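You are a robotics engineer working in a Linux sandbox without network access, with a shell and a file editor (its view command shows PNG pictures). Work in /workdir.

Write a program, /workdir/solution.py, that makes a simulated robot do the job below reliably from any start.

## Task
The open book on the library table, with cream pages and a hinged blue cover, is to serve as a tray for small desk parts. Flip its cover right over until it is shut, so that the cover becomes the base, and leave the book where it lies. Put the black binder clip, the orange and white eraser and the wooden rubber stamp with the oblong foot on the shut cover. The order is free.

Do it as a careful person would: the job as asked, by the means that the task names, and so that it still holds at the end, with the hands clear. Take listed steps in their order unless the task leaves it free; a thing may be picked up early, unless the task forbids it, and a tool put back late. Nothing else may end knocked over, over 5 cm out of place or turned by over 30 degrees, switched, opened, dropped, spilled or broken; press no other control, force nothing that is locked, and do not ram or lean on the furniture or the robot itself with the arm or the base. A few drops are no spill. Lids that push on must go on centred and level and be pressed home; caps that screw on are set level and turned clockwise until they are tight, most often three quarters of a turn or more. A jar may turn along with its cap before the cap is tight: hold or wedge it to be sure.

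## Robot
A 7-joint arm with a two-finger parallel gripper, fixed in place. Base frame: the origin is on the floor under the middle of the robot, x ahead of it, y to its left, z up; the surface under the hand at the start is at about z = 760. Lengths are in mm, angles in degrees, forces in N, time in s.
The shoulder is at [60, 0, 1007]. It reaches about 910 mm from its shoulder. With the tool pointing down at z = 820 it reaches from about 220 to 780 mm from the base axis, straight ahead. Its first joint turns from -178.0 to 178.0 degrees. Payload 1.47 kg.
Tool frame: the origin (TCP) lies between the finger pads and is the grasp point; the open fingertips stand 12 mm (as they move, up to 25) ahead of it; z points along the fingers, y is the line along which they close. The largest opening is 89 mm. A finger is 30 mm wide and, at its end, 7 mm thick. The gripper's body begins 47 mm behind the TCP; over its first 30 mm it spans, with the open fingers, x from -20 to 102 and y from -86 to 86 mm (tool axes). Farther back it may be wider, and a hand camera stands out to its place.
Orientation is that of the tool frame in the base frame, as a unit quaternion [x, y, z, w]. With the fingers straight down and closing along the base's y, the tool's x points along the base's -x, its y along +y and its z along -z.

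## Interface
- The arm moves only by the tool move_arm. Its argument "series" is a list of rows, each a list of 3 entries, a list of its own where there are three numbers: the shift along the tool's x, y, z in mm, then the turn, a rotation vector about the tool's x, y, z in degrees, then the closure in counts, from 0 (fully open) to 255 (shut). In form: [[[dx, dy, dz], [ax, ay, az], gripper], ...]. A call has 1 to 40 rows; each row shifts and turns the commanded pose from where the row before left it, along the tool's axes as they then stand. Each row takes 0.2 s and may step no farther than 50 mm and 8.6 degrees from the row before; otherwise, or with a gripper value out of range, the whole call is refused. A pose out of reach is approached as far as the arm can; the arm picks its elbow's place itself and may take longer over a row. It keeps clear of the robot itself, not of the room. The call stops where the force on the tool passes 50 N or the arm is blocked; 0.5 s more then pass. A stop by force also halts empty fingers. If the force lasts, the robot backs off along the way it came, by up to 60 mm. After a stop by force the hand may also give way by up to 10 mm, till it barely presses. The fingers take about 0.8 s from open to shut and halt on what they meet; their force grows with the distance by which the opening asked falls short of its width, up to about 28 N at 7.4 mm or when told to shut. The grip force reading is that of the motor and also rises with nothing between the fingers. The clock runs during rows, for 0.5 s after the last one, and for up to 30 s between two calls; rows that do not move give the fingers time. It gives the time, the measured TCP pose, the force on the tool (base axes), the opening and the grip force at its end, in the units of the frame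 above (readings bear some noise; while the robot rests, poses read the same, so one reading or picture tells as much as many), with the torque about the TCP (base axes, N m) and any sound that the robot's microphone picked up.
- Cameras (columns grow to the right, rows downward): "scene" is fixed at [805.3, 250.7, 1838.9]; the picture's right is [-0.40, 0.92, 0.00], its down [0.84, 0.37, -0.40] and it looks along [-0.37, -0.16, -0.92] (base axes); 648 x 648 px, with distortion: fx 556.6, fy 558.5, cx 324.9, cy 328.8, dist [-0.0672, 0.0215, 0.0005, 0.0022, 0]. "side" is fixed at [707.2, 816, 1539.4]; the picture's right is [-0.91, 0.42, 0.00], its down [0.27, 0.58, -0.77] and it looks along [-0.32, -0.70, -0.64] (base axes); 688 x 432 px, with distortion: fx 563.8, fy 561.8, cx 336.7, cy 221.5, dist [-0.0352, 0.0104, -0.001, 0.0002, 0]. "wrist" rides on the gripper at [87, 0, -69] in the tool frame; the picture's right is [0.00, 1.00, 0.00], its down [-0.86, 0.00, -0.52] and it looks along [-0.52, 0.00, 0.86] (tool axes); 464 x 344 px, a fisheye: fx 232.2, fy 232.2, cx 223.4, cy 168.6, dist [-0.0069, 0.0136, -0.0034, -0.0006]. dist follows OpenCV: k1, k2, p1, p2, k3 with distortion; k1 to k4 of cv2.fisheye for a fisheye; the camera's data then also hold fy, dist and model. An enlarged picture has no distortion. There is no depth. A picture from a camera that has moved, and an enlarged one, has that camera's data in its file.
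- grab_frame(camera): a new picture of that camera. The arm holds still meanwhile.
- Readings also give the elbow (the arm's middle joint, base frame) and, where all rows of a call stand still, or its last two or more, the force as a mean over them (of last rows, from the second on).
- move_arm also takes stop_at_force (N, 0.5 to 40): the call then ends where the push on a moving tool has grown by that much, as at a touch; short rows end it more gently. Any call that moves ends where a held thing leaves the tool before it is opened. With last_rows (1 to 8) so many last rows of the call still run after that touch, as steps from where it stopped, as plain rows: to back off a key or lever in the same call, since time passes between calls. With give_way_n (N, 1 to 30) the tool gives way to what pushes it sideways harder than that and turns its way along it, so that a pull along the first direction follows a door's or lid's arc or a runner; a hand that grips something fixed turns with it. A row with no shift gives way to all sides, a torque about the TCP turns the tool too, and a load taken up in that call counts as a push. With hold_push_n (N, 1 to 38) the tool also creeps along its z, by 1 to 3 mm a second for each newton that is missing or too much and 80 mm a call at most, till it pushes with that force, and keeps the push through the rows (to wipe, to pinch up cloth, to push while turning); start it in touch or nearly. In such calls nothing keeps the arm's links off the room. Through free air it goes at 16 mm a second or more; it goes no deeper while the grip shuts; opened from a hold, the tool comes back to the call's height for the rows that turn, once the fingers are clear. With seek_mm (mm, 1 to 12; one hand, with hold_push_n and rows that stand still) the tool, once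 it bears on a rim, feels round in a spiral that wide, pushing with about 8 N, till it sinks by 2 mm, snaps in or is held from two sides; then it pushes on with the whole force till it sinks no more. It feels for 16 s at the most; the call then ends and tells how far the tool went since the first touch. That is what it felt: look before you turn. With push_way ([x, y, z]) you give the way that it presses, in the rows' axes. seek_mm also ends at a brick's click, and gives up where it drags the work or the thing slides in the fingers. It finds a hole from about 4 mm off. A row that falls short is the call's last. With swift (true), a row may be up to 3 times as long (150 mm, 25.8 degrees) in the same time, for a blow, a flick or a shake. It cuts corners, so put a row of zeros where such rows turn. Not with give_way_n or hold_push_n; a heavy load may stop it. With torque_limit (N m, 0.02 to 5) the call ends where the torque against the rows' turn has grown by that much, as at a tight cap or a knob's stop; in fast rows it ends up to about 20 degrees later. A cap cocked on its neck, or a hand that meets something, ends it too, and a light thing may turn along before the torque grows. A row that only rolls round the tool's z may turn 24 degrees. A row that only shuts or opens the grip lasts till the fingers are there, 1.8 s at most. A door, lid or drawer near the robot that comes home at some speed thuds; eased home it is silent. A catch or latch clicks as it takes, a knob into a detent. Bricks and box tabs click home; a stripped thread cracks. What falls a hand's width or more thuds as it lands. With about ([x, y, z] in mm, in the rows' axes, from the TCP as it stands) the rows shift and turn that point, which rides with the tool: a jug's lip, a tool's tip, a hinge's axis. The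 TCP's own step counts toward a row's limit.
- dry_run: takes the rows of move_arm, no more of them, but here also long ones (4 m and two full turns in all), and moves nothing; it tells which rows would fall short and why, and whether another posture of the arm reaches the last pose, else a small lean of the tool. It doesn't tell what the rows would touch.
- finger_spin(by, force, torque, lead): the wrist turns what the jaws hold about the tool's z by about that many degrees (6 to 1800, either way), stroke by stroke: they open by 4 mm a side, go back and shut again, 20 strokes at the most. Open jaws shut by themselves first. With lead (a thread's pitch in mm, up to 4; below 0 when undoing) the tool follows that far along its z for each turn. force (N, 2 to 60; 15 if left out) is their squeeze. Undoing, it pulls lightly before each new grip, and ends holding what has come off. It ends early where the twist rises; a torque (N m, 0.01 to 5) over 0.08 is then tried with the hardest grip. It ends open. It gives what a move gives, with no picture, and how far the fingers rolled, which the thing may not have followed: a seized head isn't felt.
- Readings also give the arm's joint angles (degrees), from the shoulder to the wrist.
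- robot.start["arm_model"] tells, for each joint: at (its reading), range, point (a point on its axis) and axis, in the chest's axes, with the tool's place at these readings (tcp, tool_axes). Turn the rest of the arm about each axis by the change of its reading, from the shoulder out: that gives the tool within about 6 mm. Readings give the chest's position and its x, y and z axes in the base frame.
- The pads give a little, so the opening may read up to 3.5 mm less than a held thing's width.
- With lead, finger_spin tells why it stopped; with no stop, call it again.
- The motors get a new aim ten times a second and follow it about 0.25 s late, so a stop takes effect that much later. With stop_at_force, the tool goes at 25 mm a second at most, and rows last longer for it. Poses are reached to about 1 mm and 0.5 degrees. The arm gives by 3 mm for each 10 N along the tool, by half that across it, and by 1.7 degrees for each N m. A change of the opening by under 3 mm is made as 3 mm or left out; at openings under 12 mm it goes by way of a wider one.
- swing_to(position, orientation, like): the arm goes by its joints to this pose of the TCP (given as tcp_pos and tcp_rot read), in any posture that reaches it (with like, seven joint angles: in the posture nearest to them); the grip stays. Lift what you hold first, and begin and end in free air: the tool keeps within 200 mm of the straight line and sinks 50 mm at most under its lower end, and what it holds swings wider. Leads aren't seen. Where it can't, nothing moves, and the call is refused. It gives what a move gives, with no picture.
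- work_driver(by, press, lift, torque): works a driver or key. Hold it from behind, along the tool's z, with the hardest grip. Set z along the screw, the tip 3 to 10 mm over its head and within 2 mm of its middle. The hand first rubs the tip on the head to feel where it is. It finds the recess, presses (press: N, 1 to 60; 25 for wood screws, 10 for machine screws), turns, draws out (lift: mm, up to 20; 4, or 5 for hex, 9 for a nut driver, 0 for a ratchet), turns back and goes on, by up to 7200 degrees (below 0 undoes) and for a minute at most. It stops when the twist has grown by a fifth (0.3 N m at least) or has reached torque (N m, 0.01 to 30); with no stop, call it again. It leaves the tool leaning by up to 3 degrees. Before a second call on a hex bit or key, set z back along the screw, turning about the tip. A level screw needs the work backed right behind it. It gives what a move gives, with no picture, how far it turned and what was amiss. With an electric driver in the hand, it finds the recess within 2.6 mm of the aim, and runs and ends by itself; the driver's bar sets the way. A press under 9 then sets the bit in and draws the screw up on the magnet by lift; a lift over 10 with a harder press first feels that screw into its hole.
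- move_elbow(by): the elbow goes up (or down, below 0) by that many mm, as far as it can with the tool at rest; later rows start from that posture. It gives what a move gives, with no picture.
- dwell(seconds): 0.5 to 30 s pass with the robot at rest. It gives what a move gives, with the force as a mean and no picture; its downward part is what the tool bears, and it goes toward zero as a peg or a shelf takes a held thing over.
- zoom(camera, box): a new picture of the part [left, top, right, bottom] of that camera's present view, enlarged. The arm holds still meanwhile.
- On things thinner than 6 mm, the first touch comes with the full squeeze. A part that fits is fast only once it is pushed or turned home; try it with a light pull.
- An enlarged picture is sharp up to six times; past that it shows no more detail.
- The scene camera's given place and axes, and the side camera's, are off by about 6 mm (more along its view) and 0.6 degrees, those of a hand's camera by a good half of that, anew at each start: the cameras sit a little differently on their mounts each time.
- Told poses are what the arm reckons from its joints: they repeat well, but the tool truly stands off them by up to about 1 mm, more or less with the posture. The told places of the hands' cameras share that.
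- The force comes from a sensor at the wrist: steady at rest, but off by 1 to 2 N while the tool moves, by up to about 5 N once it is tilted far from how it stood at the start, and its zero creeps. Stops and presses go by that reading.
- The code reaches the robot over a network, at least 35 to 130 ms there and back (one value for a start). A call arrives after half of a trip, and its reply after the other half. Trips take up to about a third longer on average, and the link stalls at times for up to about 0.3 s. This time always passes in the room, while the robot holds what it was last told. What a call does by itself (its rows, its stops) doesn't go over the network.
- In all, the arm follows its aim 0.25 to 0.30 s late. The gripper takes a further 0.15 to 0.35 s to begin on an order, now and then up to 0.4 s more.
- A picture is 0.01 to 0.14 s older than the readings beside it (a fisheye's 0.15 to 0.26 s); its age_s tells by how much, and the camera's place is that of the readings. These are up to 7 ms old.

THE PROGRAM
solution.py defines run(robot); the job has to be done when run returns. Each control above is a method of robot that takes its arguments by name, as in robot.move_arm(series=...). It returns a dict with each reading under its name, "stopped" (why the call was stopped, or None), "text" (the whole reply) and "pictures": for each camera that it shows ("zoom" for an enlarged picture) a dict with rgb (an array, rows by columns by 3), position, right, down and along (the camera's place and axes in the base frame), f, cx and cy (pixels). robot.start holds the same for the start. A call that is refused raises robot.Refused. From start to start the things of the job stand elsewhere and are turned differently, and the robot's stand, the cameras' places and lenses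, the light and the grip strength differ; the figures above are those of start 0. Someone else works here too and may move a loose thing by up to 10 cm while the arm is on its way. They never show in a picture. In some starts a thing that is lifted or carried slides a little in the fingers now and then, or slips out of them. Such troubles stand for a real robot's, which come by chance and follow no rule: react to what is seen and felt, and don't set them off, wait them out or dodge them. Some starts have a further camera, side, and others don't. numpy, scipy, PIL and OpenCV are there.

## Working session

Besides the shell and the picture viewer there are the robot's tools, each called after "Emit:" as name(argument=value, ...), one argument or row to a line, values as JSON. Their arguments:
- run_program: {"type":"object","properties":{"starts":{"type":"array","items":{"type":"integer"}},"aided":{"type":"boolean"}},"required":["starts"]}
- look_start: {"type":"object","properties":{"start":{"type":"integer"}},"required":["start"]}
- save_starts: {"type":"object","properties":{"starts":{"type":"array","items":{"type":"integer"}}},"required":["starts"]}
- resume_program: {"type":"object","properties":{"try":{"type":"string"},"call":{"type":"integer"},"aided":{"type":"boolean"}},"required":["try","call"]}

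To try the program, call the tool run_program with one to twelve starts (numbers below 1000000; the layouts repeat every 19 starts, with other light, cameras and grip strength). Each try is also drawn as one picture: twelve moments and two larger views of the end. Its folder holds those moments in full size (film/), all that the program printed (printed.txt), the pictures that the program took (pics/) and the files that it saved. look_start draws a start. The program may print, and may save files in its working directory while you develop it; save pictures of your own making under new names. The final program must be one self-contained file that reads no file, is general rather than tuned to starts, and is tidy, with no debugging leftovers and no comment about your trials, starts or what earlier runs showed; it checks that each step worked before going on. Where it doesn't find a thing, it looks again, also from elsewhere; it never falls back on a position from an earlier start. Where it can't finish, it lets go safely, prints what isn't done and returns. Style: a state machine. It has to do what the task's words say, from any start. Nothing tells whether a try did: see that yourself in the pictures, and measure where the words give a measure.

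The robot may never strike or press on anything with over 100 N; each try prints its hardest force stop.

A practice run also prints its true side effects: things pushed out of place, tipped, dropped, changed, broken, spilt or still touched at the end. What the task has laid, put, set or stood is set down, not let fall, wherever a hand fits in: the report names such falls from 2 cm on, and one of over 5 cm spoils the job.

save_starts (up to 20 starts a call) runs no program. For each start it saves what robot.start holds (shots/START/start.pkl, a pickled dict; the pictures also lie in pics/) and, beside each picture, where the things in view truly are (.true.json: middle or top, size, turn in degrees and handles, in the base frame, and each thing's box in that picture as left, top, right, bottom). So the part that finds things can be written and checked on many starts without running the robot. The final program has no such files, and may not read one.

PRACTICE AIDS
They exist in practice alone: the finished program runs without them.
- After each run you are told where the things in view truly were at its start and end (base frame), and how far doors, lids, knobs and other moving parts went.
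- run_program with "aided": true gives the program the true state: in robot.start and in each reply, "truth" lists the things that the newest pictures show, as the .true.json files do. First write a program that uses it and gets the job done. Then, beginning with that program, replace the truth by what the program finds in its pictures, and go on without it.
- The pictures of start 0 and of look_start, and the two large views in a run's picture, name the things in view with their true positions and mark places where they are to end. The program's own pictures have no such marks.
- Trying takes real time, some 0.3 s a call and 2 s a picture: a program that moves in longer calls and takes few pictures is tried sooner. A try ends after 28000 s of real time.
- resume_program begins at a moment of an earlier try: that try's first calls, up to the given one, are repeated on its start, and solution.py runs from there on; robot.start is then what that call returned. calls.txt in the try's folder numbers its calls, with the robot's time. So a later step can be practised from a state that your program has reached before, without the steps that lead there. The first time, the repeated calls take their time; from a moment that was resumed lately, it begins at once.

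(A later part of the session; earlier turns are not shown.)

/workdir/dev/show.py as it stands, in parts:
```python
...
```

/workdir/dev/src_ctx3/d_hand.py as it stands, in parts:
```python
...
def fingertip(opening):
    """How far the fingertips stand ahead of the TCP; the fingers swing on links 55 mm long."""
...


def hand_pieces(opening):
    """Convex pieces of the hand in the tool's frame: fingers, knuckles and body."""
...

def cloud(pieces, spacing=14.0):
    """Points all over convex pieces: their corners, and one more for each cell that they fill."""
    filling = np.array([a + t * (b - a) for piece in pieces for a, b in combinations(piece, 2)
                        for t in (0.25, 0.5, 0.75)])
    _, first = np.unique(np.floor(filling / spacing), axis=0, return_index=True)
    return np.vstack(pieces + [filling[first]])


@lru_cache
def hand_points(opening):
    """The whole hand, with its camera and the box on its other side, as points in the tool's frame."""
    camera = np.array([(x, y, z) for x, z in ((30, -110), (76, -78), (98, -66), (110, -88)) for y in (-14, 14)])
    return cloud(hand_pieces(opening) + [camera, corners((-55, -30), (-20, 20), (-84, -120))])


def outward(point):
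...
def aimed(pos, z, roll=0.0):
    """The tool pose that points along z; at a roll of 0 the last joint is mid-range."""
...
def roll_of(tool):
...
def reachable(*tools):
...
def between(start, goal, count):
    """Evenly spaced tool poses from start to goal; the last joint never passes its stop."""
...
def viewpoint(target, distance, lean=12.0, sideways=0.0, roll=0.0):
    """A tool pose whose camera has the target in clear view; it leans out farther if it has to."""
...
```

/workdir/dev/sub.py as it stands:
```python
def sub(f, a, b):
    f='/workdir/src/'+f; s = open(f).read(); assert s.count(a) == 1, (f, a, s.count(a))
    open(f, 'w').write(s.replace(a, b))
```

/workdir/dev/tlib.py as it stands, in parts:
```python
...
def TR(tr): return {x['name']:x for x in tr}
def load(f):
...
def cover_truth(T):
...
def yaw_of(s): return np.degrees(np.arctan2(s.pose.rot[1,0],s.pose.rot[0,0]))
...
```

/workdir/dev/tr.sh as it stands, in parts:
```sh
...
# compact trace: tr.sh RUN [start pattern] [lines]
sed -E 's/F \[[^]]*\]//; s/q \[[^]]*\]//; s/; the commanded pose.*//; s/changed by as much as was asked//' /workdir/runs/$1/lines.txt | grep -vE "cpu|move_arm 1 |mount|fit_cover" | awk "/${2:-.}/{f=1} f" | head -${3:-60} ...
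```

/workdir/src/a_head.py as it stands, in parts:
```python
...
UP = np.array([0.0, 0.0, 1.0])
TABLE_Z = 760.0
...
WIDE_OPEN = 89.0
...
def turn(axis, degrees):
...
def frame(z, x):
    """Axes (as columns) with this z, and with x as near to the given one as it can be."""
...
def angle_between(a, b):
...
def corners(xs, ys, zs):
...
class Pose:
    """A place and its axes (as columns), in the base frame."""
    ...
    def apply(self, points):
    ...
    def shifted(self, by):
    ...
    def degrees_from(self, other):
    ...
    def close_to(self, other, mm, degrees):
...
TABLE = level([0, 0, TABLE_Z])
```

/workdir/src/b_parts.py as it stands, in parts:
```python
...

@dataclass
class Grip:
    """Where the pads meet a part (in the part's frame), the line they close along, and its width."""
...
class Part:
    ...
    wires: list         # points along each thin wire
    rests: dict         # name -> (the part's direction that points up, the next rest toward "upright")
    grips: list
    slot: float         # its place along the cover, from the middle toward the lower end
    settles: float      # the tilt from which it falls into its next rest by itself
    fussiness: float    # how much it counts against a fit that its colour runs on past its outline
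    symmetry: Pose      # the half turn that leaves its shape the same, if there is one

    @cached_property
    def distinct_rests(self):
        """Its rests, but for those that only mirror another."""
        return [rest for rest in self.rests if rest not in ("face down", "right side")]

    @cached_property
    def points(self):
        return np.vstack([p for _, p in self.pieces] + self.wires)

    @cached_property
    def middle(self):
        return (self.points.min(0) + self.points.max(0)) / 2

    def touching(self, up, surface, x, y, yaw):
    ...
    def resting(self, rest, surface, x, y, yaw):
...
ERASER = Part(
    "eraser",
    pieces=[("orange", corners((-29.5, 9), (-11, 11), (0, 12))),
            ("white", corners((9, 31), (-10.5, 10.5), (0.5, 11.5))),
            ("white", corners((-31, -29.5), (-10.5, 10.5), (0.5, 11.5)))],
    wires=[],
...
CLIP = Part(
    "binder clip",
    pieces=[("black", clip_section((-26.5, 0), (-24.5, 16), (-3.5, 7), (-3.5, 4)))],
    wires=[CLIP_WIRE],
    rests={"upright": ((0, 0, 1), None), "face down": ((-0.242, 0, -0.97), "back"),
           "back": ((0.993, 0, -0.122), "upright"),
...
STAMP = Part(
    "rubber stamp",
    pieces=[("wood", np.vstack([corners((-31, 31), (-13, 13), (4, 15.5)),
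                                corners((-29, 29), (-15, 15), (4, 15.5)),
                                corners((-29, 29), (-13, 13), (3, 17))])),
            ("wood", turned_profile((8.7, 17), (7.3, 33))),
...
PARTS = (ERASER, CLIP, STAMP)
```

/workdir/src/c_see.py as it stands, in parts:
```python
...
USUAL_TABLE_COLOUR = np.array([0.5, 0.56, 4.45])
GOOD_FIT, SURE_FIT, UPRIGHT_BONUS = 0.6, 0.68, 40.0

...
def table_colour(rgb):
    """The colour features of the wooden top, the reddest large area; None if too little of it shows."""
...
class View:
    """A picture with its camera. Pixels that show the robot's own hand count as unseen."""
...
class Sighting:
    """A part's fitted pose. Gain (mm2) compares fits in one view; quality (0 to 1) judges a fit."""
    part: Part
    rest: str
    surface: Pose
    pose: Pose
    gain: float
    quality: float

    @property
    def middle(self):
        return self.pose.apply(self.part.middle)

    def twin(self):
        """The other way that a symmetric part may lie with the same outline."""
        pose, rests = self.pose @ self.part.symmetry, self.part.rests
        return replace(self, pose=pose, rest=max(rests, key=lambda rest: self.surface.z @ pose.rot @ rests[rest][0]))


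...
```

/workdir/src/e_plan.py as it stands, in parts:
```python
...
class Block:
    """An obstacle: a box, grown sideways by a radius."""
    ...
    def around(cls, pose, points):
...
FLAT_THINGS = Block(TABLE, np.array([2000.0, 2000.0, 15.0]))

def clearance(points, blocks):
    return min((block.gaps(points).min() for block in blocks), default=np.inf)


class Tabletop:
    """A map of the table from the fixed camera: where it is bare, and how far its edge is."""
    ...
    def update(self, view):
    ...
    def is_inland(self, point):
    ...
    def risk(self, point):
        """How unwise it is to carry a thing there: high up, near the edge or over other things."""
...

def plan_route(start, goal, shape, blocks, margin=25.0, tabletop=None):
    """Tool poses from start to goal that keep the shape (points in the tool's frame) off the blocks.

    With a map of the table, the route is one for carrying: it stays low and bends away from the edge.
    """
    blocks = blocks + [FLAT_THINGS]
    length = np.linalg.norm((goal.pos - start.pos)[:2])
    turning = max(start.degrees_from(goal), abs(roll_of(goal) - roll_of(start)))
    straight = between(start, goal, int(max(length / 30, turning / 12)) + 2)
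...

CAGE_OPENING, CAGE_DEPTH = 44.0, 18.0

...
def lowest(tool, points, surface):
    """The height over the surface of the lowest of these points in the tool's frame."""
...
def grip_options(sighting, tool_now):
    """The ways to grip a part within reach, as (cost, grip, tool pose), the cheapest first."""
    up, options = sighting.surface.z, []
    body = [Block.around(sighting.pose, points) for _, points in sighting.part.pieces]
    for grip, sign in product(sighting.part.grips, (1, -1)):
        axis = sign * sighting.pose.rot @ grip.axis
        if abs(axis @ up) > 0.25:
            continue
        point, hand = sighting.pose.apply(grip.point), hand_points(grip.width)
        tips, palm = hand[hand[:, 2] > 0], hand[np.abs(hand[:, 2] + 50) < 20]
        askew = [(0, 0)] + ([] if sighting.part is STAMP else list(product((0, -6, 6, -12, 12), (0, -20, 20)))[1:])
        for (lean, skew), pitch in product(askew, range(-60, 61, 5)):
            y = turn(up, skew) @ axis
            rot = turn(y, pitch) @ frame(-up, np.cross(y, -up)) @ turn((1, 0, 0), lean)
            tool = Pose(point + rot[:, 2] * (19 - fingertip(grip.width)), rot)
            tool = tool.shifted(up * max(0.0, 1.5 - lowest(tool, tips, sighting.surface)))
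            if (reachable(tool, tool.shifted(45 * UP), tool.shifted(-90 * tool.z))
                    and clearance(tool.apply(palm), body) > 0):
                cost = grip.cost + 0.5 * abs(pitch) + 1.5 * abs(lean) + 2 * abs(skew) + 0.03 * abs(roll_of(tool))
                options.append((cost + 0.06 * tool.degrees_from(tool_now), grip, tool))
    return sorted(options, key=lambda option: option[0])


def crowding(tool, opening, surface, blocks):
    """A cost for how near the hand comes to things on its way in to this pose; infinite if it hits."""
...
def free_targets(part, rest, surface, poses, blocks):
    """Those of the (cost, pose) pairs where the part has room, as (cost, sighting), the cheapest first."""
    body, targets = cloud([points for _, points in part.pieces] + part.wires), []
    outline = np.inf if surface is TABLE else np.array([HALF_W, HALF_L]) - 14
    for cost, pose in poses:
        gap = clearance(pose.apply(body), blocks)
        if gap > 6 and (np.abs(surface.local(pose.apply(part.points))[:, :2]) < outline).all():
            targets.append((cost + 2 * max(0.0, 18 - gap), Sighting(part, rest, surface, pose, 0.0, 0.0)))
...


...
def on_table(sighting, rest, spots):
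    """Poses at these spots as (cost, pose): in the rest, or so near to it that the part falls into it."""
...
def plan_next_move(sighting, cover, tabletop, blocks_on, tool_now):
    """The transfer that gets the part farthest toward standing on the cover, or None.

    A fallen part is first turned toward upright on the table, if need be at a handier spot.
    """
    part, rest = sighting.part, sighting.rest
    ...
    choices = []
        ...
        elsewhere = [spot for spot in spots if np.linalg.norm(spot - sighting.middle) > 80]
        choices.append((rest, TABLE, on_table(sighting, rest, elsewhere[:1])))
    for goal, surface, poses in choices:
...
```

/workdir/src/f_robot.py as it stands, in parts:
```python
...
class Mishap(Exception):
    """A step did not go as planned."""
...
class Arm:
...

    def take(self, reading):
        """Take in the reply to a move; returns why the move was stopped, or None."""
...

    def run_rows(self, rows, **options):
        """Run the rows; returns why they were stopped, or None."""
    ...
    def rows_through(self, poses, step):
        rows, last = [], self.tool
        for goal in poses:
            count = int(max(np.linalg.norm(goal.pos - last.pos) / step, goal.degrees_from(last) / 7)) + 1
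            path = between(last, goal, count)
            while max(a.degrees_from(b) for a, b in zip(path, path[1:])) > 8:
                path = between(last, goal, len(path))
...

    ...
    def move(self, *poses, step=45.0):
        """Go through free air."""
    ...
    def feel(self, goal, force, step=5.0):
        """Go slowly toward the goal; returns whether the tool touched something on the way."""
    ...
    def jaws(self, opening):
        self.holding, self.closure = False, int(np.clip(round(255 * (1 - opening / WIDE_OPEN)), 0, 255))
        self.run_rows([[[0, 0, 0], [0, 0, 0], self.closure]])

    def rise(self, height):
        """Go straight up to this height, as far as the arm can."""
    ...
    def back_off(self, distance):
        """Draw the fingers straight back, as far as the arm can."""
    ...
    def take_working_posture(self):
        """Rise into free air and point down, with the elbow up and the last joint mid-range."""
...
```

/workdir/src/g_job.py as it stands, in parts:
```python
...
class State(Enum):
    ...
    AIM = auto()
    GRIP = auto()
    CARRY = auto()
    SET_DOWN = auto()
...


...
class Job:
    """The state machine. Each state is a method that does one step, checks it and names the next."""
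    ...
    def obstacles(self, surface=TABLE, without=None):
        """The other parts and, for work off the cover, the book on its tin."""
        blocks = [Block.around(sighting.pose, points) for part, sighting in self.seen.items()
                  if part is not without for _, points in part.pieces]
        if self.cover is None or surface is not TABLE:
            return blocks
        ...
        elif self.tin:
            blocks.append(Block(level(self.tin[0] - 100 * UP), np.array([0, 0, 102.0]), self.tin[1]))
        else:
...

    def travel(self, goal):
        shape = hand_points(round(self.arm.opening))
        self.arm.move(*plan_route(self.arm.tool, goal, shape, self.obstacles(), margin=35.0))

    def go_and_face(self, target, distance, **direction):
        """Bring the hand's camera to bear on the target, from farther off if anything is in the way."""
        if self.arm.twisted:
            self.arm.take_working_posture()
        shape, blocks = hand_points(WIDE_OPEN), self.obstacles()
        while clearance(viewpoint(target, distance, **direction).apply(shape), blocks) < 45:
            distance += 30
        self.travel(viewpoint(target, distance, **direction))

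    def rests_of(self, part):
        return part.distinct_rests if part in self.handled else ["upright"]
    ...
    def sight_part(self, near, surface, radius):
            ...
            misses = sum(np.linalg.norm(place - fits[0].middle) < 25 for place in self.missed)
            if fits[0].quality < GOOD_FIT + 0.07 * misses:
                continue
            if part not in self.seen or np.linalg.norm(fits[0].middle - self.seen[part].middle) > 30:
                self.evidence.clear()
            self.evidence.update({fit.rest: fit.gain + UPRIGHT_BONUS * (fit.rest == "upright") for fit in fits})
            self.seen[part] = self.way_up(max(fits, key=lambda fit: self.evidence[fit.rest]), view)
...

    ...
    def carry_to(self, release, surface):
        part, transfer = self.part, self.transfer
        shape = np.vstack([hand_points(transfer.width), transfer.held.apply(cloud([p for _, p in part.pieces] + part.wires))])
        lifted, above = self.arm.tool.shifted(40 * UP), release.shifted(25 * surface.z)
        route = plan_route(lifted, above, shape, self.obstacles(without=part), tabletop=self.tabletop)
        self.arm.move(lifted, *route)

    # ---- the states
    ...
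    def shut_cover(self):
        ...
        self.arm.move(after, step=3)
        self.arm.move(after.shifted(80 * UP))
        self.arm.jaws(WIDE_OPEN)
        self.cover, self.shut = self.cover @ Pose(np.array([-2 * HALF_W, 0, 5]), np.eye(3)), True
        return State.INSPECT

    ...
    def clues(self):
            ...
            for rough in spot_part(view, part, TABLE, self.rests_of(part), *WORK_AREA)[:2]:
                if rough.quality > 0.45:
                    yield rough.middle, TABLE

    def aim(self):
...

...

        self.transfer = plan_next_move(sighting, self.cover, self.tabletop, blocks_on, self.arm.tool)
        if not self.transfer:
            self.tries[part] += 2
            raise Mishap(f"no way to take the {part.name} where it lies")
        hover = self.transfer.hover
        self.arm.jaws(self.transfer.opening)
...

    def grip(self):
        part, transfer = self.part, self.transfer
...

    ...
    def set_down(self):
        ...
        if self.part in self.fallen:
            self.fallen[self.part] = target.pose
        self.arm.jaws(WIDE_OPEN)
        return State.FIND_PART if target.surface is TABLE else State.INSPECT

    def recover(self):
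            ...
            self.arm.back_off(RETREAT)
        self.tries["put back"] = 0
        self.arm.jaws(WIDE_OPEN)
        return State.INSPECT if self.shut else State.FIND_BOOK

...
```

```bash
cd /workdir; sed -E 's/; the commanded pose.*//' runs/022_start64/lines.txt | awk '/drop eraser/{f=1} f' | grep -vE "cpu|move_arm 1 " | cut -c1-190 | head -48
```

```text
   drop eraser row 27/33 at [510.0, 336.0, 896.0] yaw -37 -> [510.0, 243.0, 766.0] yaw 60.0 tilt 0
>> recover eraser call 56 pic 25
   call 57 move_arm 4 99.1 [524.4, 344.4, 975.4] F [-0.2, 0.3, -0.2] w 0.0 q [41, 33, -8, 69, 5, 90, 70]  
>> inspect call 58 pic 25
   call 59 move_arm 18 105.6 [418.4, 290.6, 1136.2] F [-0.1, 0.1, 0.1] w 88.7 q [41, -12, -2, 105, -1, 75, 1]  
   fit_cover cover 0.94 [0.4, -0.1, 0.3] [0.2, 1.8, 1.2]
   fit eraser left side q0.41 [500.8, 262.1, 890.4] [('left s', 14), ('bare e', -24), ('sleeve', -40)] ('err', [-9.2, 19.1, 124.4], 'tilt', 0)
   cover err [0.2, 1.8, 1.2] shut True mount [0.4, 0.1, -1.7, 0.1, -0.1, -0.1] tin ([409.8, 302.8, 847.9], 97) []
>> find_part eraser call 62 pic 28
   call 63 move_arm 15 110.3 [662.9, 46.4, 990.6] F [0.0, -0.3, 0.0] w 88.7 q [21, 12, -18, 106, 5, 43, -3]  
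   call 65 move_arm 11 113.3 [505.0, 214.0, 964.1] F [0.4, 0.1, 0.3] w 88.7 q [23, -2, -8, 125, 39, 52, -41]  
   fit eraser upright q0.95 [510.2, 243.2, 766.0] [('uprigh', 1708), ('left s', 1203), ('sleeve', 341)] ('err', [0.2, 0.2, 0.0], 'tilt', 0)
>> aim eraser call 67 pic 31
   call 69 move_arm 24 121.2 [555.8, 216.6, 861.2] F [0.2, 0.5, -0.2] w 88.7 q [16, 40, -3, 78, 25, 89, -144]  
   fit eraser upright q0.95 [511.2, 243.8, 766.0] [('uprigh', 1640), ('left s', 1026), ('sleeve', 414)] ('err', [1.2, 0.8, 0.0], 'tilt', 0)
   plan w 62 89.0 tilt 35 roll -128 -8 over -107 -> upright [0.0, -56.0, 6.0]
>> aim eraser call 71 pic 33
   call 73 move_arm 4 125.0 [555.9, 216.5, 859.8] F [0.3, 0.5, 0.0] w 88.7 q [16, 40, -3, 79, 26, 88, -143]  
   plan w 62 89.0 tilt 35 roll -126 -8 over -109 -> upright [0.0, -56.0, 6.0]
>> grip eraser call 73 pic 33
   call 74 move_arm 18 129.2 [511.8, 243.7, 786.5] F [0.3, 0.5, -0.1] w 88.7 q [18, 39, -1, 93, 27, 74, -145]  
   call 76 move_arm 5 131.1 [556.3, 216.6, 859.7] F [0.4, 0.5, -0.2] w 88.7 q [14, 40, -1, 79, 25, 88, -143]  
>> find_part eraser call 76 pic 34
   call 77 move_arm 26 136.9 [445.1, 207.8, 991.5] F [0.1, -0.1, -0.4] w 88.7 q [29, -21, 0, 140, 0, 40, 0]  
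   fit eraser upright q0.94 [510.1, 242.9, 766.0] [('uprigh', 1565), ('left s', 890), ('sleeve', 396)] ('err', [0.1, -0.1, 0.0], 'tilt', 0)
>> aim eraser call 79 pic 36
   call 81 move_arm 26 145.3 [555.2, 215.5, 860.7] F [0.5, 0.6, 0.3] w 88.7 q [16, 40, -5, 80, 26, 88, -144]  
   fit eraser upright q0.94 [511.0, 243.5, 766.0] [('uprigh', 1629), ('left s', 1022), ('sleeve', 411)] ('err', [1.0, 0.5, 0.0], 'tilt', 0)
   plan w 62 89.0 tilt 35 roll -126 -8 over -110 -> upright [0.0, -56.0, 6.0]
>> aim eraser call 83 pic 38
   call 85 move_arm 4 149.2 [555.6, 216.1, 860.5] F [0.2, 0.3, -0.1] w 88.7 q [16, 40, -5, 79, 26, 88, -144]  
   plan w 62 89.0 tilt 35 roll -126 -8 over -109 -> upright [0.0, -56.0, 6.0]
>> grip eraser call 85 pic 38
   call 86 move_arm 18 153.5 [512.2, 242.9, 786.9] F [0.1, 0.4, 0.1] w 88.7 q [19, 40, -3, 93, 28, 74, -146]  
>> carry eraser call 88 pic 39
   call 89 move_arm 26 161.7 [498.0, 359.4, 921.6] F [-0.2, -0.1, -0.4] w 61.9 q [49, 8, -10, 123, 15, 27, -17]  ['heard: thud']
>> set_down eraser call 89 pic 39
   call 90 move_arm 26 167.6 [492.2, 356.4, 885.1] F [0.1, 0.2, -0.3] w 61.9 q [48, 11, -9, 126, 19, 22, -20]  
>> recover eraser call 90 pic 39
   call 91 move_arm 26 173.9 [510.5, 242.9, 853.6] F [0.9, 0.2, 2.5] w 61.9 q [20, 34, -4, 91, 28, 82, -143] stopped in row 26: the force on the tool passed its limit at 63 N (the readings a
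>> recover eraser call 91 pic 39
   call 92 move_arm 6 176.5 [512.5, 242.8, 812.8] F [0.4, 0.2, 0.2] w 61.9 q [19, 37, -2, 93, 28, 77, -144]  
   call 93 move_arm 27 181.1 [511.6, 243.4, 786.7] F [0.3, 0.4, 0.5] w 61.9 q [19, 39, -2, 94, 28, 74, -146] stopped in row 20: the force on the tool changed by as much as was asked
   call 95 move_arm 4 184.6 [536.8, 226.5, 830.5] F [-0.1, 0.5, 0.1] w 77.9 q [16, 39, -2, 86, 26, 82, -144]  
>> inspect call 96 pic 39
   call 97 move_arm 28 192.1 [418.4, 291.3, 1136.1] F [0.0, -0.2, 0.0] w 88.7 q [32, -12, 6, 106, 1, 75, -1]  
   fit_cover cover 0.0 [0.0, 0.0, 0.0] [-0.8, -170.2, 57.2]
   fit_cover cover 0.98 [1.5, -6.9, 33.7] [0.7, 2.8, -2.3]
```

View /workdir/runs/022_start64/film.png

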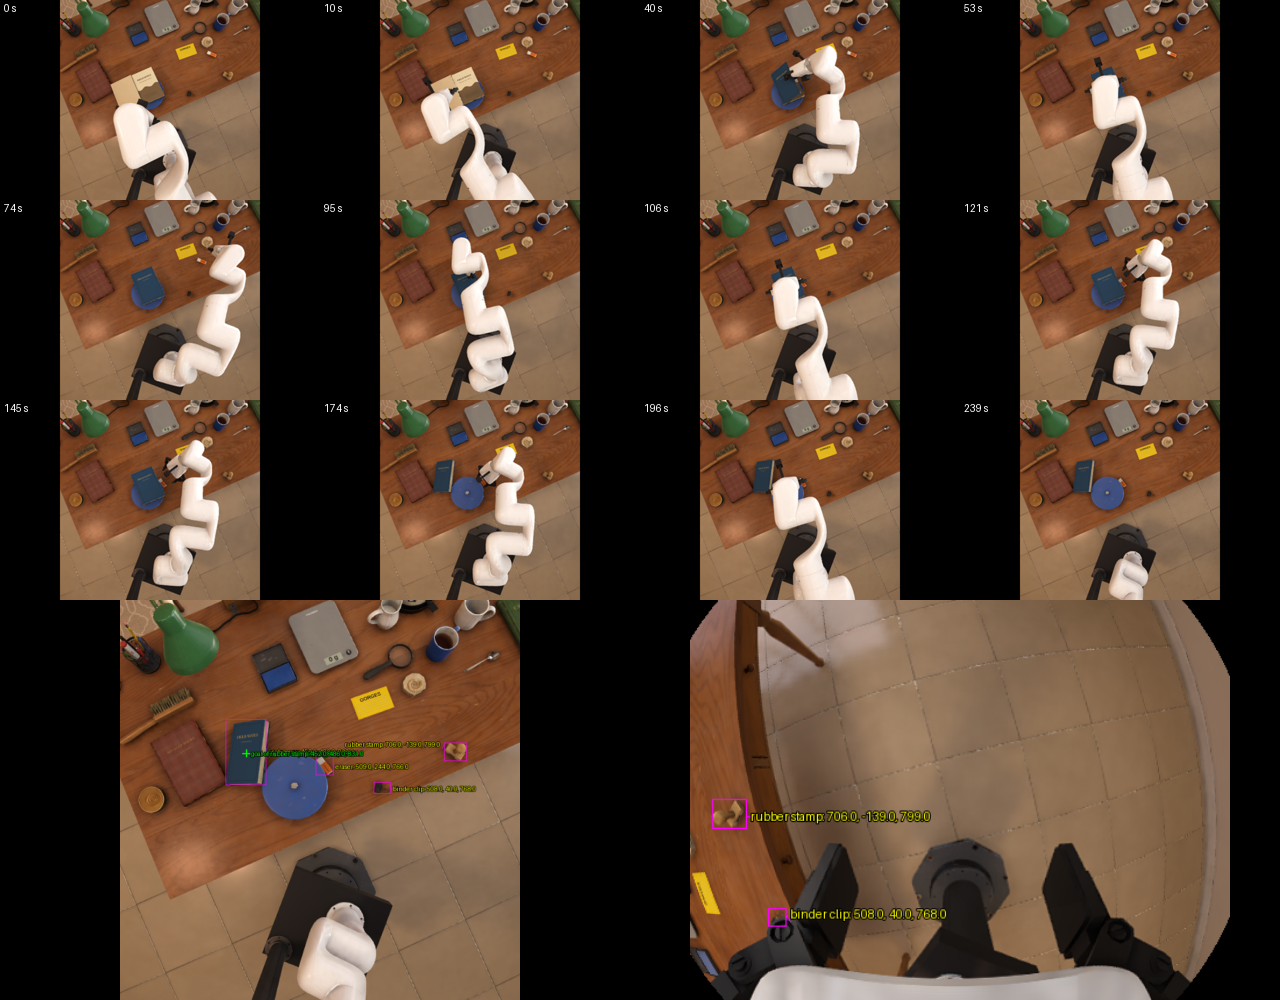

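```bash
cd /workdir; for s in 61 66 62; do echo == $s; awk '/drop rubber/{f=1} f' runs/022_start$s/lines.txt | grep -E "fit rubber.*q0\.[5-9]|plan w|>> (grip|find)" | sed -E "s/\[\('.*\)\] //" | cut -c1-130 | sed -n '1,22p'; done
```

```text
== 61
>> find_part rubber stamp call 172 pic 84
   fit rubber stamp short side q0.82 [575.2, 307.6, 782.6] ('err', [-0.8, -1.4, 0.6], 'tilt', 108)
   fit rubber stamp short side q0.84 [572.7, 308.7, 782.6] ('err', [-3.3, -0.3, 0.6], 'tilt', 108)
   plan w 31 59 tilt 30 roll 57 -17 over -50 -> short side [580.0, 220.0, 22.6]
   plan w 31 59 tilt 30 roll 57 -17 over -52 -> short side [580.0, 220.0, 22.6]
>> grip rubber stamp call 181 pic 88
>> find_part rubber stamp call 184 pic 89
   fit rubber stamp short side q0.85 [574.8, 307.9, 782.6] ('err', [-1.2, -1.1, 0.6], 'tilt', 109)
   fit rubber stamp short side q0.87 [572.6, 309.2, 782.6] ('err', [-3.4, 0.2, 0.6], 'tilt', 109)
   plan w 31 59 tilt 30 roll 57 -17 over -51 -> short side [580.0, 220.0, 22.6]
   plan w 31 59 tilt 30 roll 57 -17 over -52 -> short side [580.0, 220.0, 22.6]
>> grip rubber stamp call 193 pic 93
>> find_part rubber stamp call 201 pic 94
   fit rubber stamp short side q0.90 [578.9, 219.6, 782.6] ('err', [-1.1, -0.4, 0.6], 'tilt', 109)
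   fit rubber stamp short side q0.87 [577.8, 220.5, 782.6] ('err', [-2.2, 0.5, 0.6], 'tilt', 109)
   plan w 31 59 tilt 10 roll -16 -6 over -124 -> short side [600.0, 130.0, 22.6]
   plan w 31 59 tilt 19 roll -2 4 over -80 -> short side [600.0, 130.0, 22.6]
>> grip rubber stamp call 210 pic 98
>> find_part rubber stamp call 218 pic 99
   fit rubber stamp short side q0.91 [597.6, 128.4, 782.6] ('err', [-1.4, -0.6, 0.6], 'tilt', 108)
   fit rubber stamp short side q0.83 [598.4, 126.1, 782.6] ('err', [-0.6, -2.9, 0.6], 'tilt', 108)
   plan w 31 59 tilt 0 roll -11 4 over -179 -> short side [620.0, 40.0, 22.6]
== 66
>> find_part rubber stamp call 199 pic 83
   fit rubber stamp label up q0.73 [559.0, 360.2, 775.7] ('err', [1.0, 1.2, -0.3], 'tilt', 89)
   fit rubber stamp label up q0.85 [558.6, 359.4, 775.7] ('err', [0.6, 0.4, -0.3], 'tilt', 89)
   plan w 62 89.0 tilt 30 roll 64 48 over -34 -> label up [570.0, 230.0, 15.7]
   plan w 62 89.0 tilt 30 roll 64 48 over -35 -> label up [570.0, 230.0, 15.7]
>> grip rubber stamp call 210 pic 88
>> find_part rubber stamp call 218 pic 89
   fit rubber stamp label up q0.80 [566.0, 232.8, 775.7] ('err', [1.0, -0.2, -0.3], 'tilt', 89)
   fit rubber stamp label up q0.80 [565.6, 232.6, 775.7] ('err', [0.6, -0.4, -0.3], 'tilt', 89)
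   plan w 31 59 tilt 15 roll 52 4 over -127 -> label up [600.0, 140.0, 15.7]
   plan w 31 59 tilt 15 roll 52 4 over -127 -> label up [600.0, 140.0, 15.7]
>> grip rubber stamp call 229 pic 93
>> find_part rubber stamp call 237 pic 94
   fit rubber stamp label up q0.80 [600.1, 139.5, 775.7] ('err', [1.1, -0.5, -0.3], 'tilt', 89)
   fit rubber stamp label up q0.77 [600.1, 140.3, 775.7] ('err', [1.1, 0.3, -0.3], 'tilt', 89)
   plan w 31 59 tilt 0 roll 4 -5 over -175 -> label up [620.0, 50.0, 15.7]
   plan w 31 59 tilt 0 roll 4 -5 over -175 -> label up [620.0, 50.0, 15.7]
>> grip rubber stamp call 246 pic 98
>> find_part rubber stamp call 254 pic 99
   fit rubber stamp label up q0.77 [620.9, 50.2, 775.7] ('err', [0.9, -0.8, -0.3], 'tilt', 89)
   fit rubber stamp label up q0.75 [620.7, 50.5, 775.7] ('err', [0.7, -0.5, -0.3], 'tilt', 89)
   plan w 31 59 tilt 0 roll -6 5 over -170 -> label up [600.0, 140.0, 15.7]
== 62
>> find_part rubber stamp call 131 pic 54
   fit rubber stamp label up q0.80 [615.8, 342.7, 775.7] ('err', [0.8, 0.7, -0.3], 'tilt', 89)
   fit rubber stamp label up q0.52 [616.3, 342.9, 775.7] ('err', [1.3, 0.9, -0.3], 'tilt', 89)
   fit rubber stamp label up q0.53 [615.6, 342.5, 775.7] ('err', [0.6, 0.5, -0.3], 'tilt', 89)
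   plan w 31 59 tilt 5 roll -41 -8 over -25 -> label up [580.0, 200.0, 15.7]
>> find_part rubber stamp call 139 pic 59
   fit rubber stamp label up q0.79 [615.6, 342.3, 775.7] ('err', [0.6, 0.3, -0.3], 'tilt', 89)
   fit rubber stamp label up q0.53 [615.6, 343.3, 775.7] ('err', [0.6, 1.3, -0.3], 'tilt', 89)
   fit rubber stamp label up q0.54 [616.3, 343.7, 775.7] ('err', [1.3, 1.7, -0.3], 'tilt', 89)
   plan w 31 59 tilt 5 roll -41 -8 over -26 -> label up [580.0, 200.0, 15.7]
>> find_part rubber stamp call 147 pic 64
   fit rubber stamp label up q0.79 [615.7, 342.7, 775.7] ('err', [0.7, 0.7, -0.3], 'tilt', 89)
   fit rubber stamp label up q0.53 [616.2, 342.8, 775.7] ('err', [1.2, 0.8, -0.3], 'tilt', 89)
   fit rubber stamp label up q0.54 [615.8, 343.0, 775.7] ('err', [0.8, 1.0, -0.3], 'tilt', 89)
   plan w 31 59 tilt 5 roll -41 -8 over -25 -> label up [580.0, 200.0, 15.7]
>> find_part rubber stamp call 155 pic 69
   fit rubber stamp label up q0.78 [616.0, 342.3, 775.7] ('err', [1.0, 0.3, -0.3], 'tilt', 89)
   fit rubber stamp label up q0.54 [616.2, 343.3, 775.7] ('err', [1.2, 1.3, -0.3], 'tilt', 89)
   fit rubber stamp label up q0.53 [616.7, 343.2, 775.7] ('err', [1.7, 1.2, -0.3], 'tilt', 89)
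   plan w 31 59 tilt 5 roll -41 -8 over -25 -> label up [580.0, 200.0, 15.7]
>> find_part rubber stamp call 163 pic 74
   fit rubber stamp label up q0.78 [615.6, 342.6, 775.7] ('err', [0.6, 0.6, -0.3], 'tilt', 89)
```

```bash
cd /workdir; python dev/show.py 022_start62 "[55,56,57]"; for s in 61 65 66; do echo == $s; grep -E "fit_cover cover|>> (carry|grip|set_down)|drop " runs/022_start$s/lines.txt | cut -c1-70 | awk '/fit_cover/{gsub(/[\[\],]/,""); if ($4*$4+$5*$5>9) print; next} /drop/{print $1,$2} /carry/{print $2,$3,$(NF-2)}' | tr '\n' ';' ; echo; done
```

```text
== 61
carry eraser 43;drop eraser;carry eraser 64;carry binder 85;drop binder;carry rubber 163;drop rubber;carry rubber 196;carry rubber 213;carry rubber 232;carry rubber 249;carry rubber 266;carry rubber 283;carry rubber 300;carry rubber 317;carry rubber 334;carry rubber 351;
== 65
carry eraser 42;drop eraser;carry eraser 72;carry binder 93;drop binder;carry binder 114;carry rubber 137;drop rubber;carry rubber 160;   fit_cover cover 0.93 -3.2 10.2 -0.0 0.7 0.1 1.8;
== 66
carry eraser 41;drop eraser;carry eraser 62;carry eraser 79;carry binder 100;drop binder;carry binder 138;carry binder 157;carry rubber 190;drop rubber;carry rubber 213;carry rubber 232;carry rubber 249;carry rubber 266;carry rubber 283;carry rubber 300;carry rubber 317;carry rubber 334;carry rubber 351;carry rubber 368;   fit_cover cover 0.8 -1.7 -10.2 0.9 0.4 2.6 0.8;
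```

View /workdir/pics/c3_a.png

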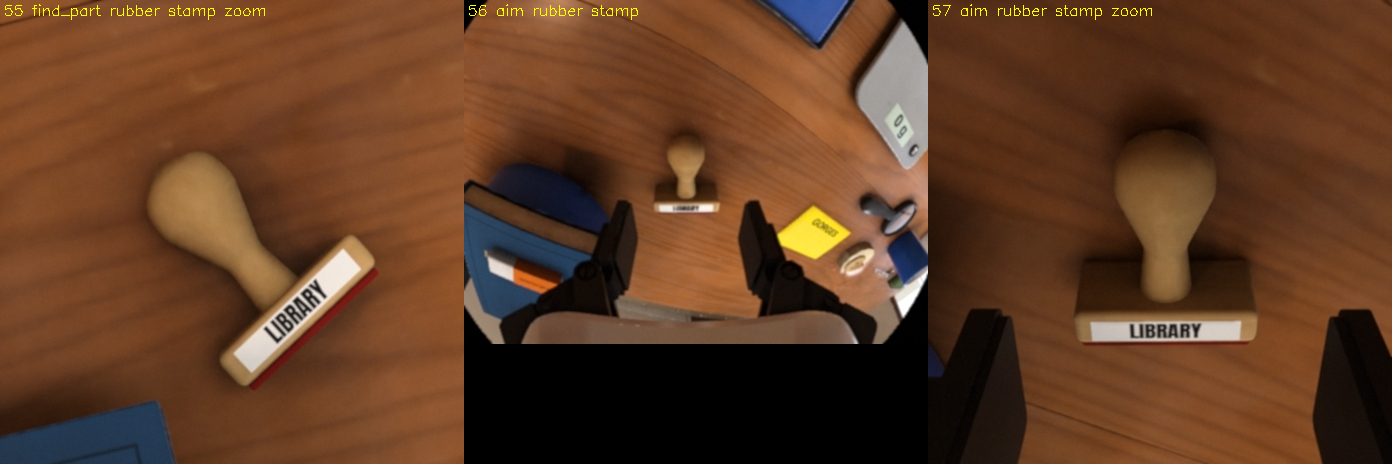

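```bash
cd /workdir/dev; python - <<'E'
from sub import sub
s=open('/workdir/src/e_plan.py').read()
a=s.index('def plan_route('); b=s.index('CAGE_OPENING, CAGE_DEPTH =')
s=s[:a]+'''def way_out(tool, shape, blocks):
    """The tool drawn back along its fingers as far as it takes for the shape to rise freely from there."""
    points = tool.apply(shape)

    def cost(back):
        shifts = [-b * tool.z for b in range(0, back, 15)] + [rise * UP - back * tool.z for rise in range(0, 200, 15)]
        return back / 10 + sum(max(0.0, 15 - clearance(points + shift, blocks)) ** 2 for shift in shifts)

    return tool.shifted(-min(range(0, 91, 15), key=cost) * tool.z)


def lowest_clear_height(tool, shape, blocks, need, floor):
    """The height, down to the floor, to which the tool can sink from above with this clearance."""
    points, height = tool.apply(shape) - tool.pos[2] * UP, TABLE_Z + 400
    while height > floor and (spare := clearance(points + height * UP, blocks) - need) > 0:
        height -= max(spare, 2.0)
    return max(height, floor)


def plan_route(start, goal, shape, blocks, margin=25.0, tabletop=None):
    """Tool poses from start to goal that keep the shape (points in the tool's frame) off the blocks.

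    With a map of the table, the route is one for carrying: it stays low and bends away from the edge.
    """
    first, last = way_out(start, shape, blocks), way_out(goal, shape, blocks)
    blocks = blocks + [FLAT_THINGS]
    length = np.linalg.norm((last.pos - first.pos)[:2])
    turning = max(first.degrees_from(last), abs(roll_of(last) - roll_of(first)))
    straight = between(first, last, int(max(length / 30, turning / 12)) + 2)
    share = np.linspace(0, 1, len(straight))
    ends = [clearance(tool.apply(shape), blocks) for tool in (first, last)]
    needs = np.minimum(margin, np.minimum(ends[0] + 0.4 * share * length, ends[1] + 0.4 * (1 - share) * length)) - 2
    sideways = np.cross(last.pos - first.pos, UP) / max(length, 1.0)
    best = (np.inf, None)
    for bend in (0, -0.1, 0.1, -0.2, 0.2, -0.3, 0.3):
        path = [tool.shifted(sideways * 4 * bend * length * t * (1 - t)) for tool, t in zip(straight, share)]
        floors = np.array([min(first.pos[2], last.pos[2]) if tabletop else tool.pos[2] for tool in path])
        heights = np.array([lowest_clear_height(tool, shape, blocks, need, floor)
                            for tool, need, floor in zip(path, needs, floors)])
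        raised = np.where(heights > floors, heights, 0)
        heights = np.maximum.reduce([heights, np.r_[first.pos[2], raised[:-1]], np.r_[raised[1:], last.pos[2]]])
        heights = np.max(heights - 1.5 * length * np.abs(share[:, None] - share), axis=1)
        path = [tool.shifted((height - tool.pos[2]) * UP) for tool, height in zip(path, heights)]
        cost = 1000 * max(0.0, *map(overreach, path))
        if tabletop:
            cost += sum(tabletop.risk(b.pos) * np.linalg.norm(b.pos - a.pos) for a, b in zip(path, path[1:]))
        best = min(best, (cost, path), key=lambda option: option[0])
        if cost == 0:
            break
    return [first, *best[1], last, goal]


'''+s[b:]
s+='''

PUSH_LENGTH = 90.0


def plan_push(sighting, tabletop, blocks):
    """Poses (start, end) of the shut fingers that slide a hemmed-in part into the open, or None."""
    body, hand = sighting.pose.apply(sighting.part.body), hand_points(0)
    own, hemmed = sighting.blocks, clearance(body, blocks)
    leans = [-UP] + [turn(UP, bearing) @ turn((1, 0, 0), lean) @ -UP for bearing in range(0, 360, 30) for lean in (25, 50)]
    options = []
    for way in (turn(UP, heading)[:, 0] for heading in range(0, 360, 15)):
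        room = clearance(body + PUSH_LENGTH * way, blocks)
        if (room < hemmed + 10 or clearance(body + 20 * way, blocks) < hemmed - 2
                or not tabletop.is_inland(sighting.middle + PUSH_LENGTH * way)):
            continue
        tip = sighting.middle + (((body - sighting.middle) @ way).min() - 20) * way
        for z, sign in product(leans, (1, -1)):
            start = Pose(tip - fingertip(0) * z, frame(z, sign * np.cross(way, UP)))
            start = start.shifted((2.5 - lowest(start, hand, TABLE)) * UP)
            end = start.shifted((PUSH_LENGTH + 10) * way)
            if reachable(*(tool.shifted(-back * z) for tool in (start, end) for back in (0, 90))):
                options.append((0.3 * angle_between(z, -UP) - min(room, 60), start, end))
    for _, start, end in sorted(options, key=lambda option: option[0]):
        if (crowding(start, 0, TABLE, blocks + own) < np.inf
                and all(crowding(tool, 0, TABLE, blocks) < 40 for tool in between(start, end, 3))):
            return start, end
    return None
'''
open('/workdir/src/e_plan.py','w').write(s)
# part body cloud, sighting blocks
sub('e_plan.py','''    body, targets = cloud([points for _, points in part.pieces] + part.wires), []
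''','''    targets = []
''')
sub('e_plan.py','gap = clearance(pose.apply(body), blocks)','gap = clearance(pose.apply(part.body), blocks)')
sub('e_plan.py','''    body = [Block.around(sighting.pose, points) for _, points in sighting.part.pieces]
''','''    body = blocks_of(sighting)
''')
sub('e_plan.py','own, hemmed = sighting.blocks,','own, hemmed = blocks_of(sighting),')
sub('e_plan.py','''def clearance(points, blocks):''','''def blocks_of(sighting):
    return [Block.around(sighting.pose, points) for _, points in sighting.part.pieces]


def clearance(points, blocks):''')
sub('b_parts.py','''    @cached_property
    def middle(self):''','''    @cached_property
    def body(self):
        return cloud([p for _, p in self.pieces] + self.wires)

    @cached_property
    def middle(self):''')
s=open('/workdir/src/d_hand.py').read()
a=s.index('def cloud('); b=s.index('@lru_cache'); cl=s[a:b]
open('/workdir/src/d_hand.py','w').write(s[:a]+s[b:])
sub('a_head.py','@dataclass\nclass Pose:',cl+'@dataclass\nclass Pose:')
sub('d_hand.py','''    """The whole hand, with its camera and the box on its other side, as points in the tool's frame."""''','''    """The whole hand, with its camera, the box on its other side and the wrist, as points in the tool's frame."""''')
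sub('d_hand.py','''    return cloud(hand_pieces(opening) + [camera, corners((-55, -30), (-20, 20), (-84, -120))])''','''    box, wrist = corners((-55, -30), (-20, 20), (-84, -120)), corners((-42, 42), (-42, 42), (-160, -290))
    return cloud(hand_pieces(opening) + [camera, box, wrist])''')
# relocation heading
sub('e_plan.py','''        choices.append((rest, TABLE, on_table(sighting, rest, elsewhere[:1])))''','''        top = part.rests[better or rest][0]
        choices.append((rest, TABLE, [(cost + 60 * (1 + pose.rot @ top @ outward(pose.pos)), pose)
                                      for cost, pose in on_table(sighting, rest, elsewhere)]))''')
sub('e_plan.py','''    A fallen part is first turned toward upright on the table, if need be at a handier spot.
''','''    A fallen part is first turned toward upright on the table. If that cannot be done as it lies, it
    is moved to a handier spot, with its top toward the robot.
''')
sub('f_robot.py','''        for goal in poses:
            count''','''        for goal in poses:
            if goal.close_to(last, 0.5, 0.3):
                continue
            count''')
sub('g_job.py','''        blocks = [Block.around(sighting.pose, points) for part, sighting in self.seen.items()
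                  if part is not without for _, points in part.pieces]
''','''        blocks = [block for part, sighting in self.seen.items() if part is not without for block in blocks_of(sighting)]
''')
sub('g_job.py','np.array([0, 0, 102.0]), self.tin[1]))','np.array([0, 0, 102.0]), self.tin[1] + 3))')
sub('g_job.py','''        part, transfer = self.part, self.transfer
        shape = np.vstack([hand_points(transfer.width), transfer.held.apply(cloud([p for _, p in part.pieces] + part.wires))])
        lifted, above = self.arm.tool.shifted(40 * UP), release.shifted(25 * surface.z)
        route = plan_route(lifted, above, shape, self.obstacles(without=part), tabletop=self.tabletop)
        self.arm.move(lifted, *route)
''','''        shape = np.vstack([hand_points(self.transfer.width), self.transfer.held.apply(self.part.body)])
        blocks = self.obstacles(without=self.part)
        lift, lower = way_out(self.arm.tool, shape, blocks), way_out(release, shape, blocks)
        ends = lift.shifted(max(0.0, 40 - (lift.pos - self.arm.tool.pos)[2]) * UP), lower.shifted(25 * surface.z)
        self.arm.move(lift, *plan_route(*ends, shape, blocks, tabletop=self.tabletop))
''')
E
grep -n "def carry_to" -A9 ../src/g_job.py
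```

```text
184:    def carry_to(self, release, surface):
185-        shape = np.vstack([hand_points(self.transfer.width), self.transfer.held.apply(self.part.body)])
186-        blocks = self.obstacles(without=self.part)
187-        lift, lower = way_out(self.arm.tool, shape, blocks), way_out(release, shape, blocks)
188-        ends = lift.shifted(max(0.0, 40 - (lift.pos - self.arm.tool.pos)[2]) * UP), lower.shifted(25 * surface.z)
189-        self.arm.move(lift, *plan_route(*ends, shape, blocks, tabletop=self.tabletop))
190-
191-    # ---- the states
192-
193-    def prepare(self):
```

```bash
cd /workdir/dev; python - <<'E'
from sub import sub
sub('f_robot.py','''        self.holding, self.closure = False, int(np.clip(round(255 * (1 - opening / WIDE_OPEN)), 0, 255))
        self.run_rows([[[0, 0, 0], [0, 0, 0], self.closure]])
''','''        self.holding, self.closure = False, int(np.clip(round(255 * (1 - opening / WIDE_OPEN)), 0, 255))
        if abs(self.opening - opening) > 1:
            self.run_rows([[[0, 0, 0], [0, 0, 0], self.closure]])
''')
sub('f_robot.py','''    def take(self, reading):''','''    @property
    def shape(self):
        return hand_points(round(self.opening))

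    def take(self, reading):''')
sub('g_job.py','''        shape = hand_points(round(self.arm.opening))
        self.arm.move(*plan_route(self.arm.tool, goal, shape, self.obstacles(), margin=35.0))
''','''        self.arm.move(*plan_route(self.arm.tool, goal, self.arm.shape, self.obstacles(), margin=35.0))

    def untwist(self):
        if self.arm.twisted:
            self.arm.move(way_out(self.arm.tool, self.arm.shape, self.obstacles()))
            self.arm.take_working_posture()
''')
sub('g_job.py','''        if self.arm.twisted:
            self.arm.take_working_posture()
        shape, blocks = hand_points(WIDE_OPEN)''','''        self.untwist()
        shape, blocks = hand_points(WIDE_OPEN)''')
sub('g_job.py','''        self.travel(viewpoint(target, distance, **direction))
''','''        self.travel(viewpoint(target, distance, **direction))
        self.arm.jaws(WIDE_OPEN)
''')
sub('g_job.py','''                if self.arm.twisted:
                    self.arm.take_working_posture()
''','''                self.untwist()
''')
sub('g_job.py','''        self.arm.take_working_posture()
        self.arm.jaws(WIDE_OPEN)
''','''        self.arm.take_working_posture()
''')
sub('g_job.py','''        self.arm.move(after.shifted(80 * UP))
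        self.arm.jaws(WIDE_OPEN)
''','''        self.arm.move(after.shifted(80 * UP))
''')
sub('g_job.py','''            self.fallen[self.part] = target.pose
        self.arm.jaws(WIDE_OPEN)
''','''            self.fallen[self.part] = target.pose
''')
sub('g_job.py','''        self.tries["put back"] = 0
        self.arm.jaws(WIDE_OPEN)
''','''        self.tries["put back"] = 0
''')
sub('g_job.py','''    GRIP = auto()
''','''    PUSH_FREE = auto()
    GRIP = auto()
''')
sub('g_job.py','''        if not self.transfer:
            self.tries[part] += 2
            raise Mishap(f"no way to take the {part.name} where it lies")
''','''        if not self.transfer:
            return State.PUSH_FREE
''')
sub('g_job.py','''    def grip(self):''','''    def push_free(self):
        """Slide a part that cannot be gripped where it lies into the open."""
        part, sighting = self.part, self.seen[self.part]
        push = sighting.surface is TABLE and plan_push(sighting, self.tabletop, self.obstacles(without=part))
        if not push:
            self.tries[part] += 2
            raise Mishap(f"no way to take the {part.name} where it lies")
        start, end = push
        self.handled.add(part)
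        self.arm.jaws(0)
        self.travel(start.shifted(-90 * start.z))
        if not self.arm.feel(start, 3):
            self.arm.feel(end, 4, step=3)
        self.arm.back_off(90)
        return State.FIND_PART

    def grip(self):''')
sub('g_job.py','''            if fits[0].quality < GOOD_FIT + 0.07 * misses:
                continue
            if part not in self.seen or np.linalg.norm(fits[0].middle - self.seen[part].middle) > 30:
                self.evidence.clear()
''','''            moved = np.linalg.norm(fits[0].middle - self.seen[part].middle) if part in self.seen else np.inf
            confirms = self.evidence and moved < 6
            if fits[0].quality < (FAIR_FIT if confirms else GOOD_FIT) + 0.07 * misses:
                continue
            if moved > 30:
                self.evidence.clear()
''')
sub('g_job.py','if rough.quality > 0.45:','if rough.quality > FAIR_FIT:')
sub('c_see.py','GOOD_FIT, SURE_FIT, UPRIGHT_BONUS = 0.6, 0.68, 40.0','FAIR_FIT, GOOD_FIT, SURE_FIT, UPRIGHT_BONUS = 0.45, 0.6, 0.68, 40.0')
E
cat > t19.py <<'E'
from tlib import *
# planner coverage + route safety: random rests/places on the table near the tin
rng=np.random.default_rng(int(sys.argv[1])); N=int(sys.argv[2]); GAP=float(sys.argv[3])
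L=load('/workdir/runs/022_start64/log.pkl')
sc=[l for l in L if l[0]=='scene'][:4]; tt=Tabletop()
for l in sc: tt.update(View(l[1],table_colour(l[1]['rgb'])))
T=TR([l for l in L if l[0]=='inspect zoom'][0][2]); cover=cover_truth(T)
job=Job.__new__(Job); job.seen={}; job.cover=cover; job.shut=True; job.tin=(np.array([408,302,847.]),97.)
tool=aimed(np.array([550,100,950.]),-UP); blocks=job.obstacles()
def plan(s): return plan_next_move(s,cover,tt,lambda su: job.obstacles(su,without=s.part),tool)
def worst(route,shape):
    return min(clearance(t.apply(shape),blocks) for a,b in zip(route,route[1:]) for t in between(a,b,int(np.linalg.norm(a.pos-b.pos)/5+a.degrees_from(b)/2)+1))
class A: pass
res=Counter(); W=[]; TT=[]
for n in range(N):
    part=PARTS[n%3]; rest=rng.choice({ERASER:['upright']*2+['left side'],CLIP:['upright']*2+['back'],STAMP:['upright','label up','label down','short side']}[part])
    while True:
        a=np.radians(rng.uniform(-75,25)); r=rng.uniform(100,200); p=job.tin[0]+r*np.array([np.cos(a),np.sin(a),0])
        pose=part.resting(rest,TABLE,p[0],p[1],rng.uniform(0,360)); g=clearance(pose.apply(part.body),blocks)
        if 0<g<GAP: break
    s=Sighting(part,rest,TABLE,pose,0,0); t0=time.time(); t=plan(s); kind='grip'
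    if t:
        job.arm=A(); job.arm.tool=t.grip; job.transfer=t; job.part=part; out=[]; job.arm.move=lambda *r: out.extend(r); job.tabletop=tt
        job.carry_to(t.release,t.target.surface); shape=np.vstack([hand_points(t.width),t.held.apply(part.body)])
        w=worst([t.grip]+out,hand_points(t.width)); w2=worst(out[1:],shape); r=plan_route(tool,t.hover,hand_points(t.opening),blocks,35.); w3=worst([tool]+r,hand_points(t.opening))
        W.append((round(w),round(w2),round(w3),round(max(map(overreach,out+r)))))
    else:
        kind='push' if plan_push(s,tt,blocks) else 'NONE'
    TT.append(time.time()-t0); res[part.name[:4],kind]+=1
    if kind=='NONE': print(part.name,rest,s.middle.round(),round(g),round(yaw_of(s)))
print(sorted(res.items())); W=np.array(W); print('worst',np.sort(W[:,:3],0)[:5].T.tolist(),'over',np.sort(W[:,3])[-4:],'time',np.percentile(TT,[50,90,100]).round(1))
E
python t19.py 0 60 30
```

```text
rubber stamp label down [537. 345. 776.] 4 -154
binder clip back [527. 332. 785.] 5 44
eraser upright [549. 354. 766.] 22 153
binder clip upright [529. 340. 768.] 0 -166
rubber stamp label down [536. 351. 776.] 9 -161
binder clip back [516. 334. 785.] 6 -154
binder clip back [530. 312. 785.] 3 -50
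eraser upright [531. 358. 766.] 4 62
binder clip upright [523. 354. 768.] 10 -61
eraser upright [553. 364. 766.] 25 -6
rubber stamp short side [539. 359. 783.] 9 123
binder clip back [531. 281. 785.] 17 156
rubber stamp label down [543. 345. 776.] 8 139
binder clip upright [526. 310. 768.] 5 114
[(('bind', 'NONE'), 7), (('bind', 'grip'), 10), (('bind', 'push'), 3), (('eras', 'NONE'), 3), (('eras', 'grip'), 14), (('eras', 'push'), 3), (('rubb', 'NONE'), 4), (('rubb', 'grip'), 13), (('rubb', 'push'), 3)]
worst [[2, 4, 4, 4, 5], [0, 2, 2, 3, 4], [9, 15, 15, 18, 20]] over [-2 -1  0  6] time [0.7 1.5 1.6]
```

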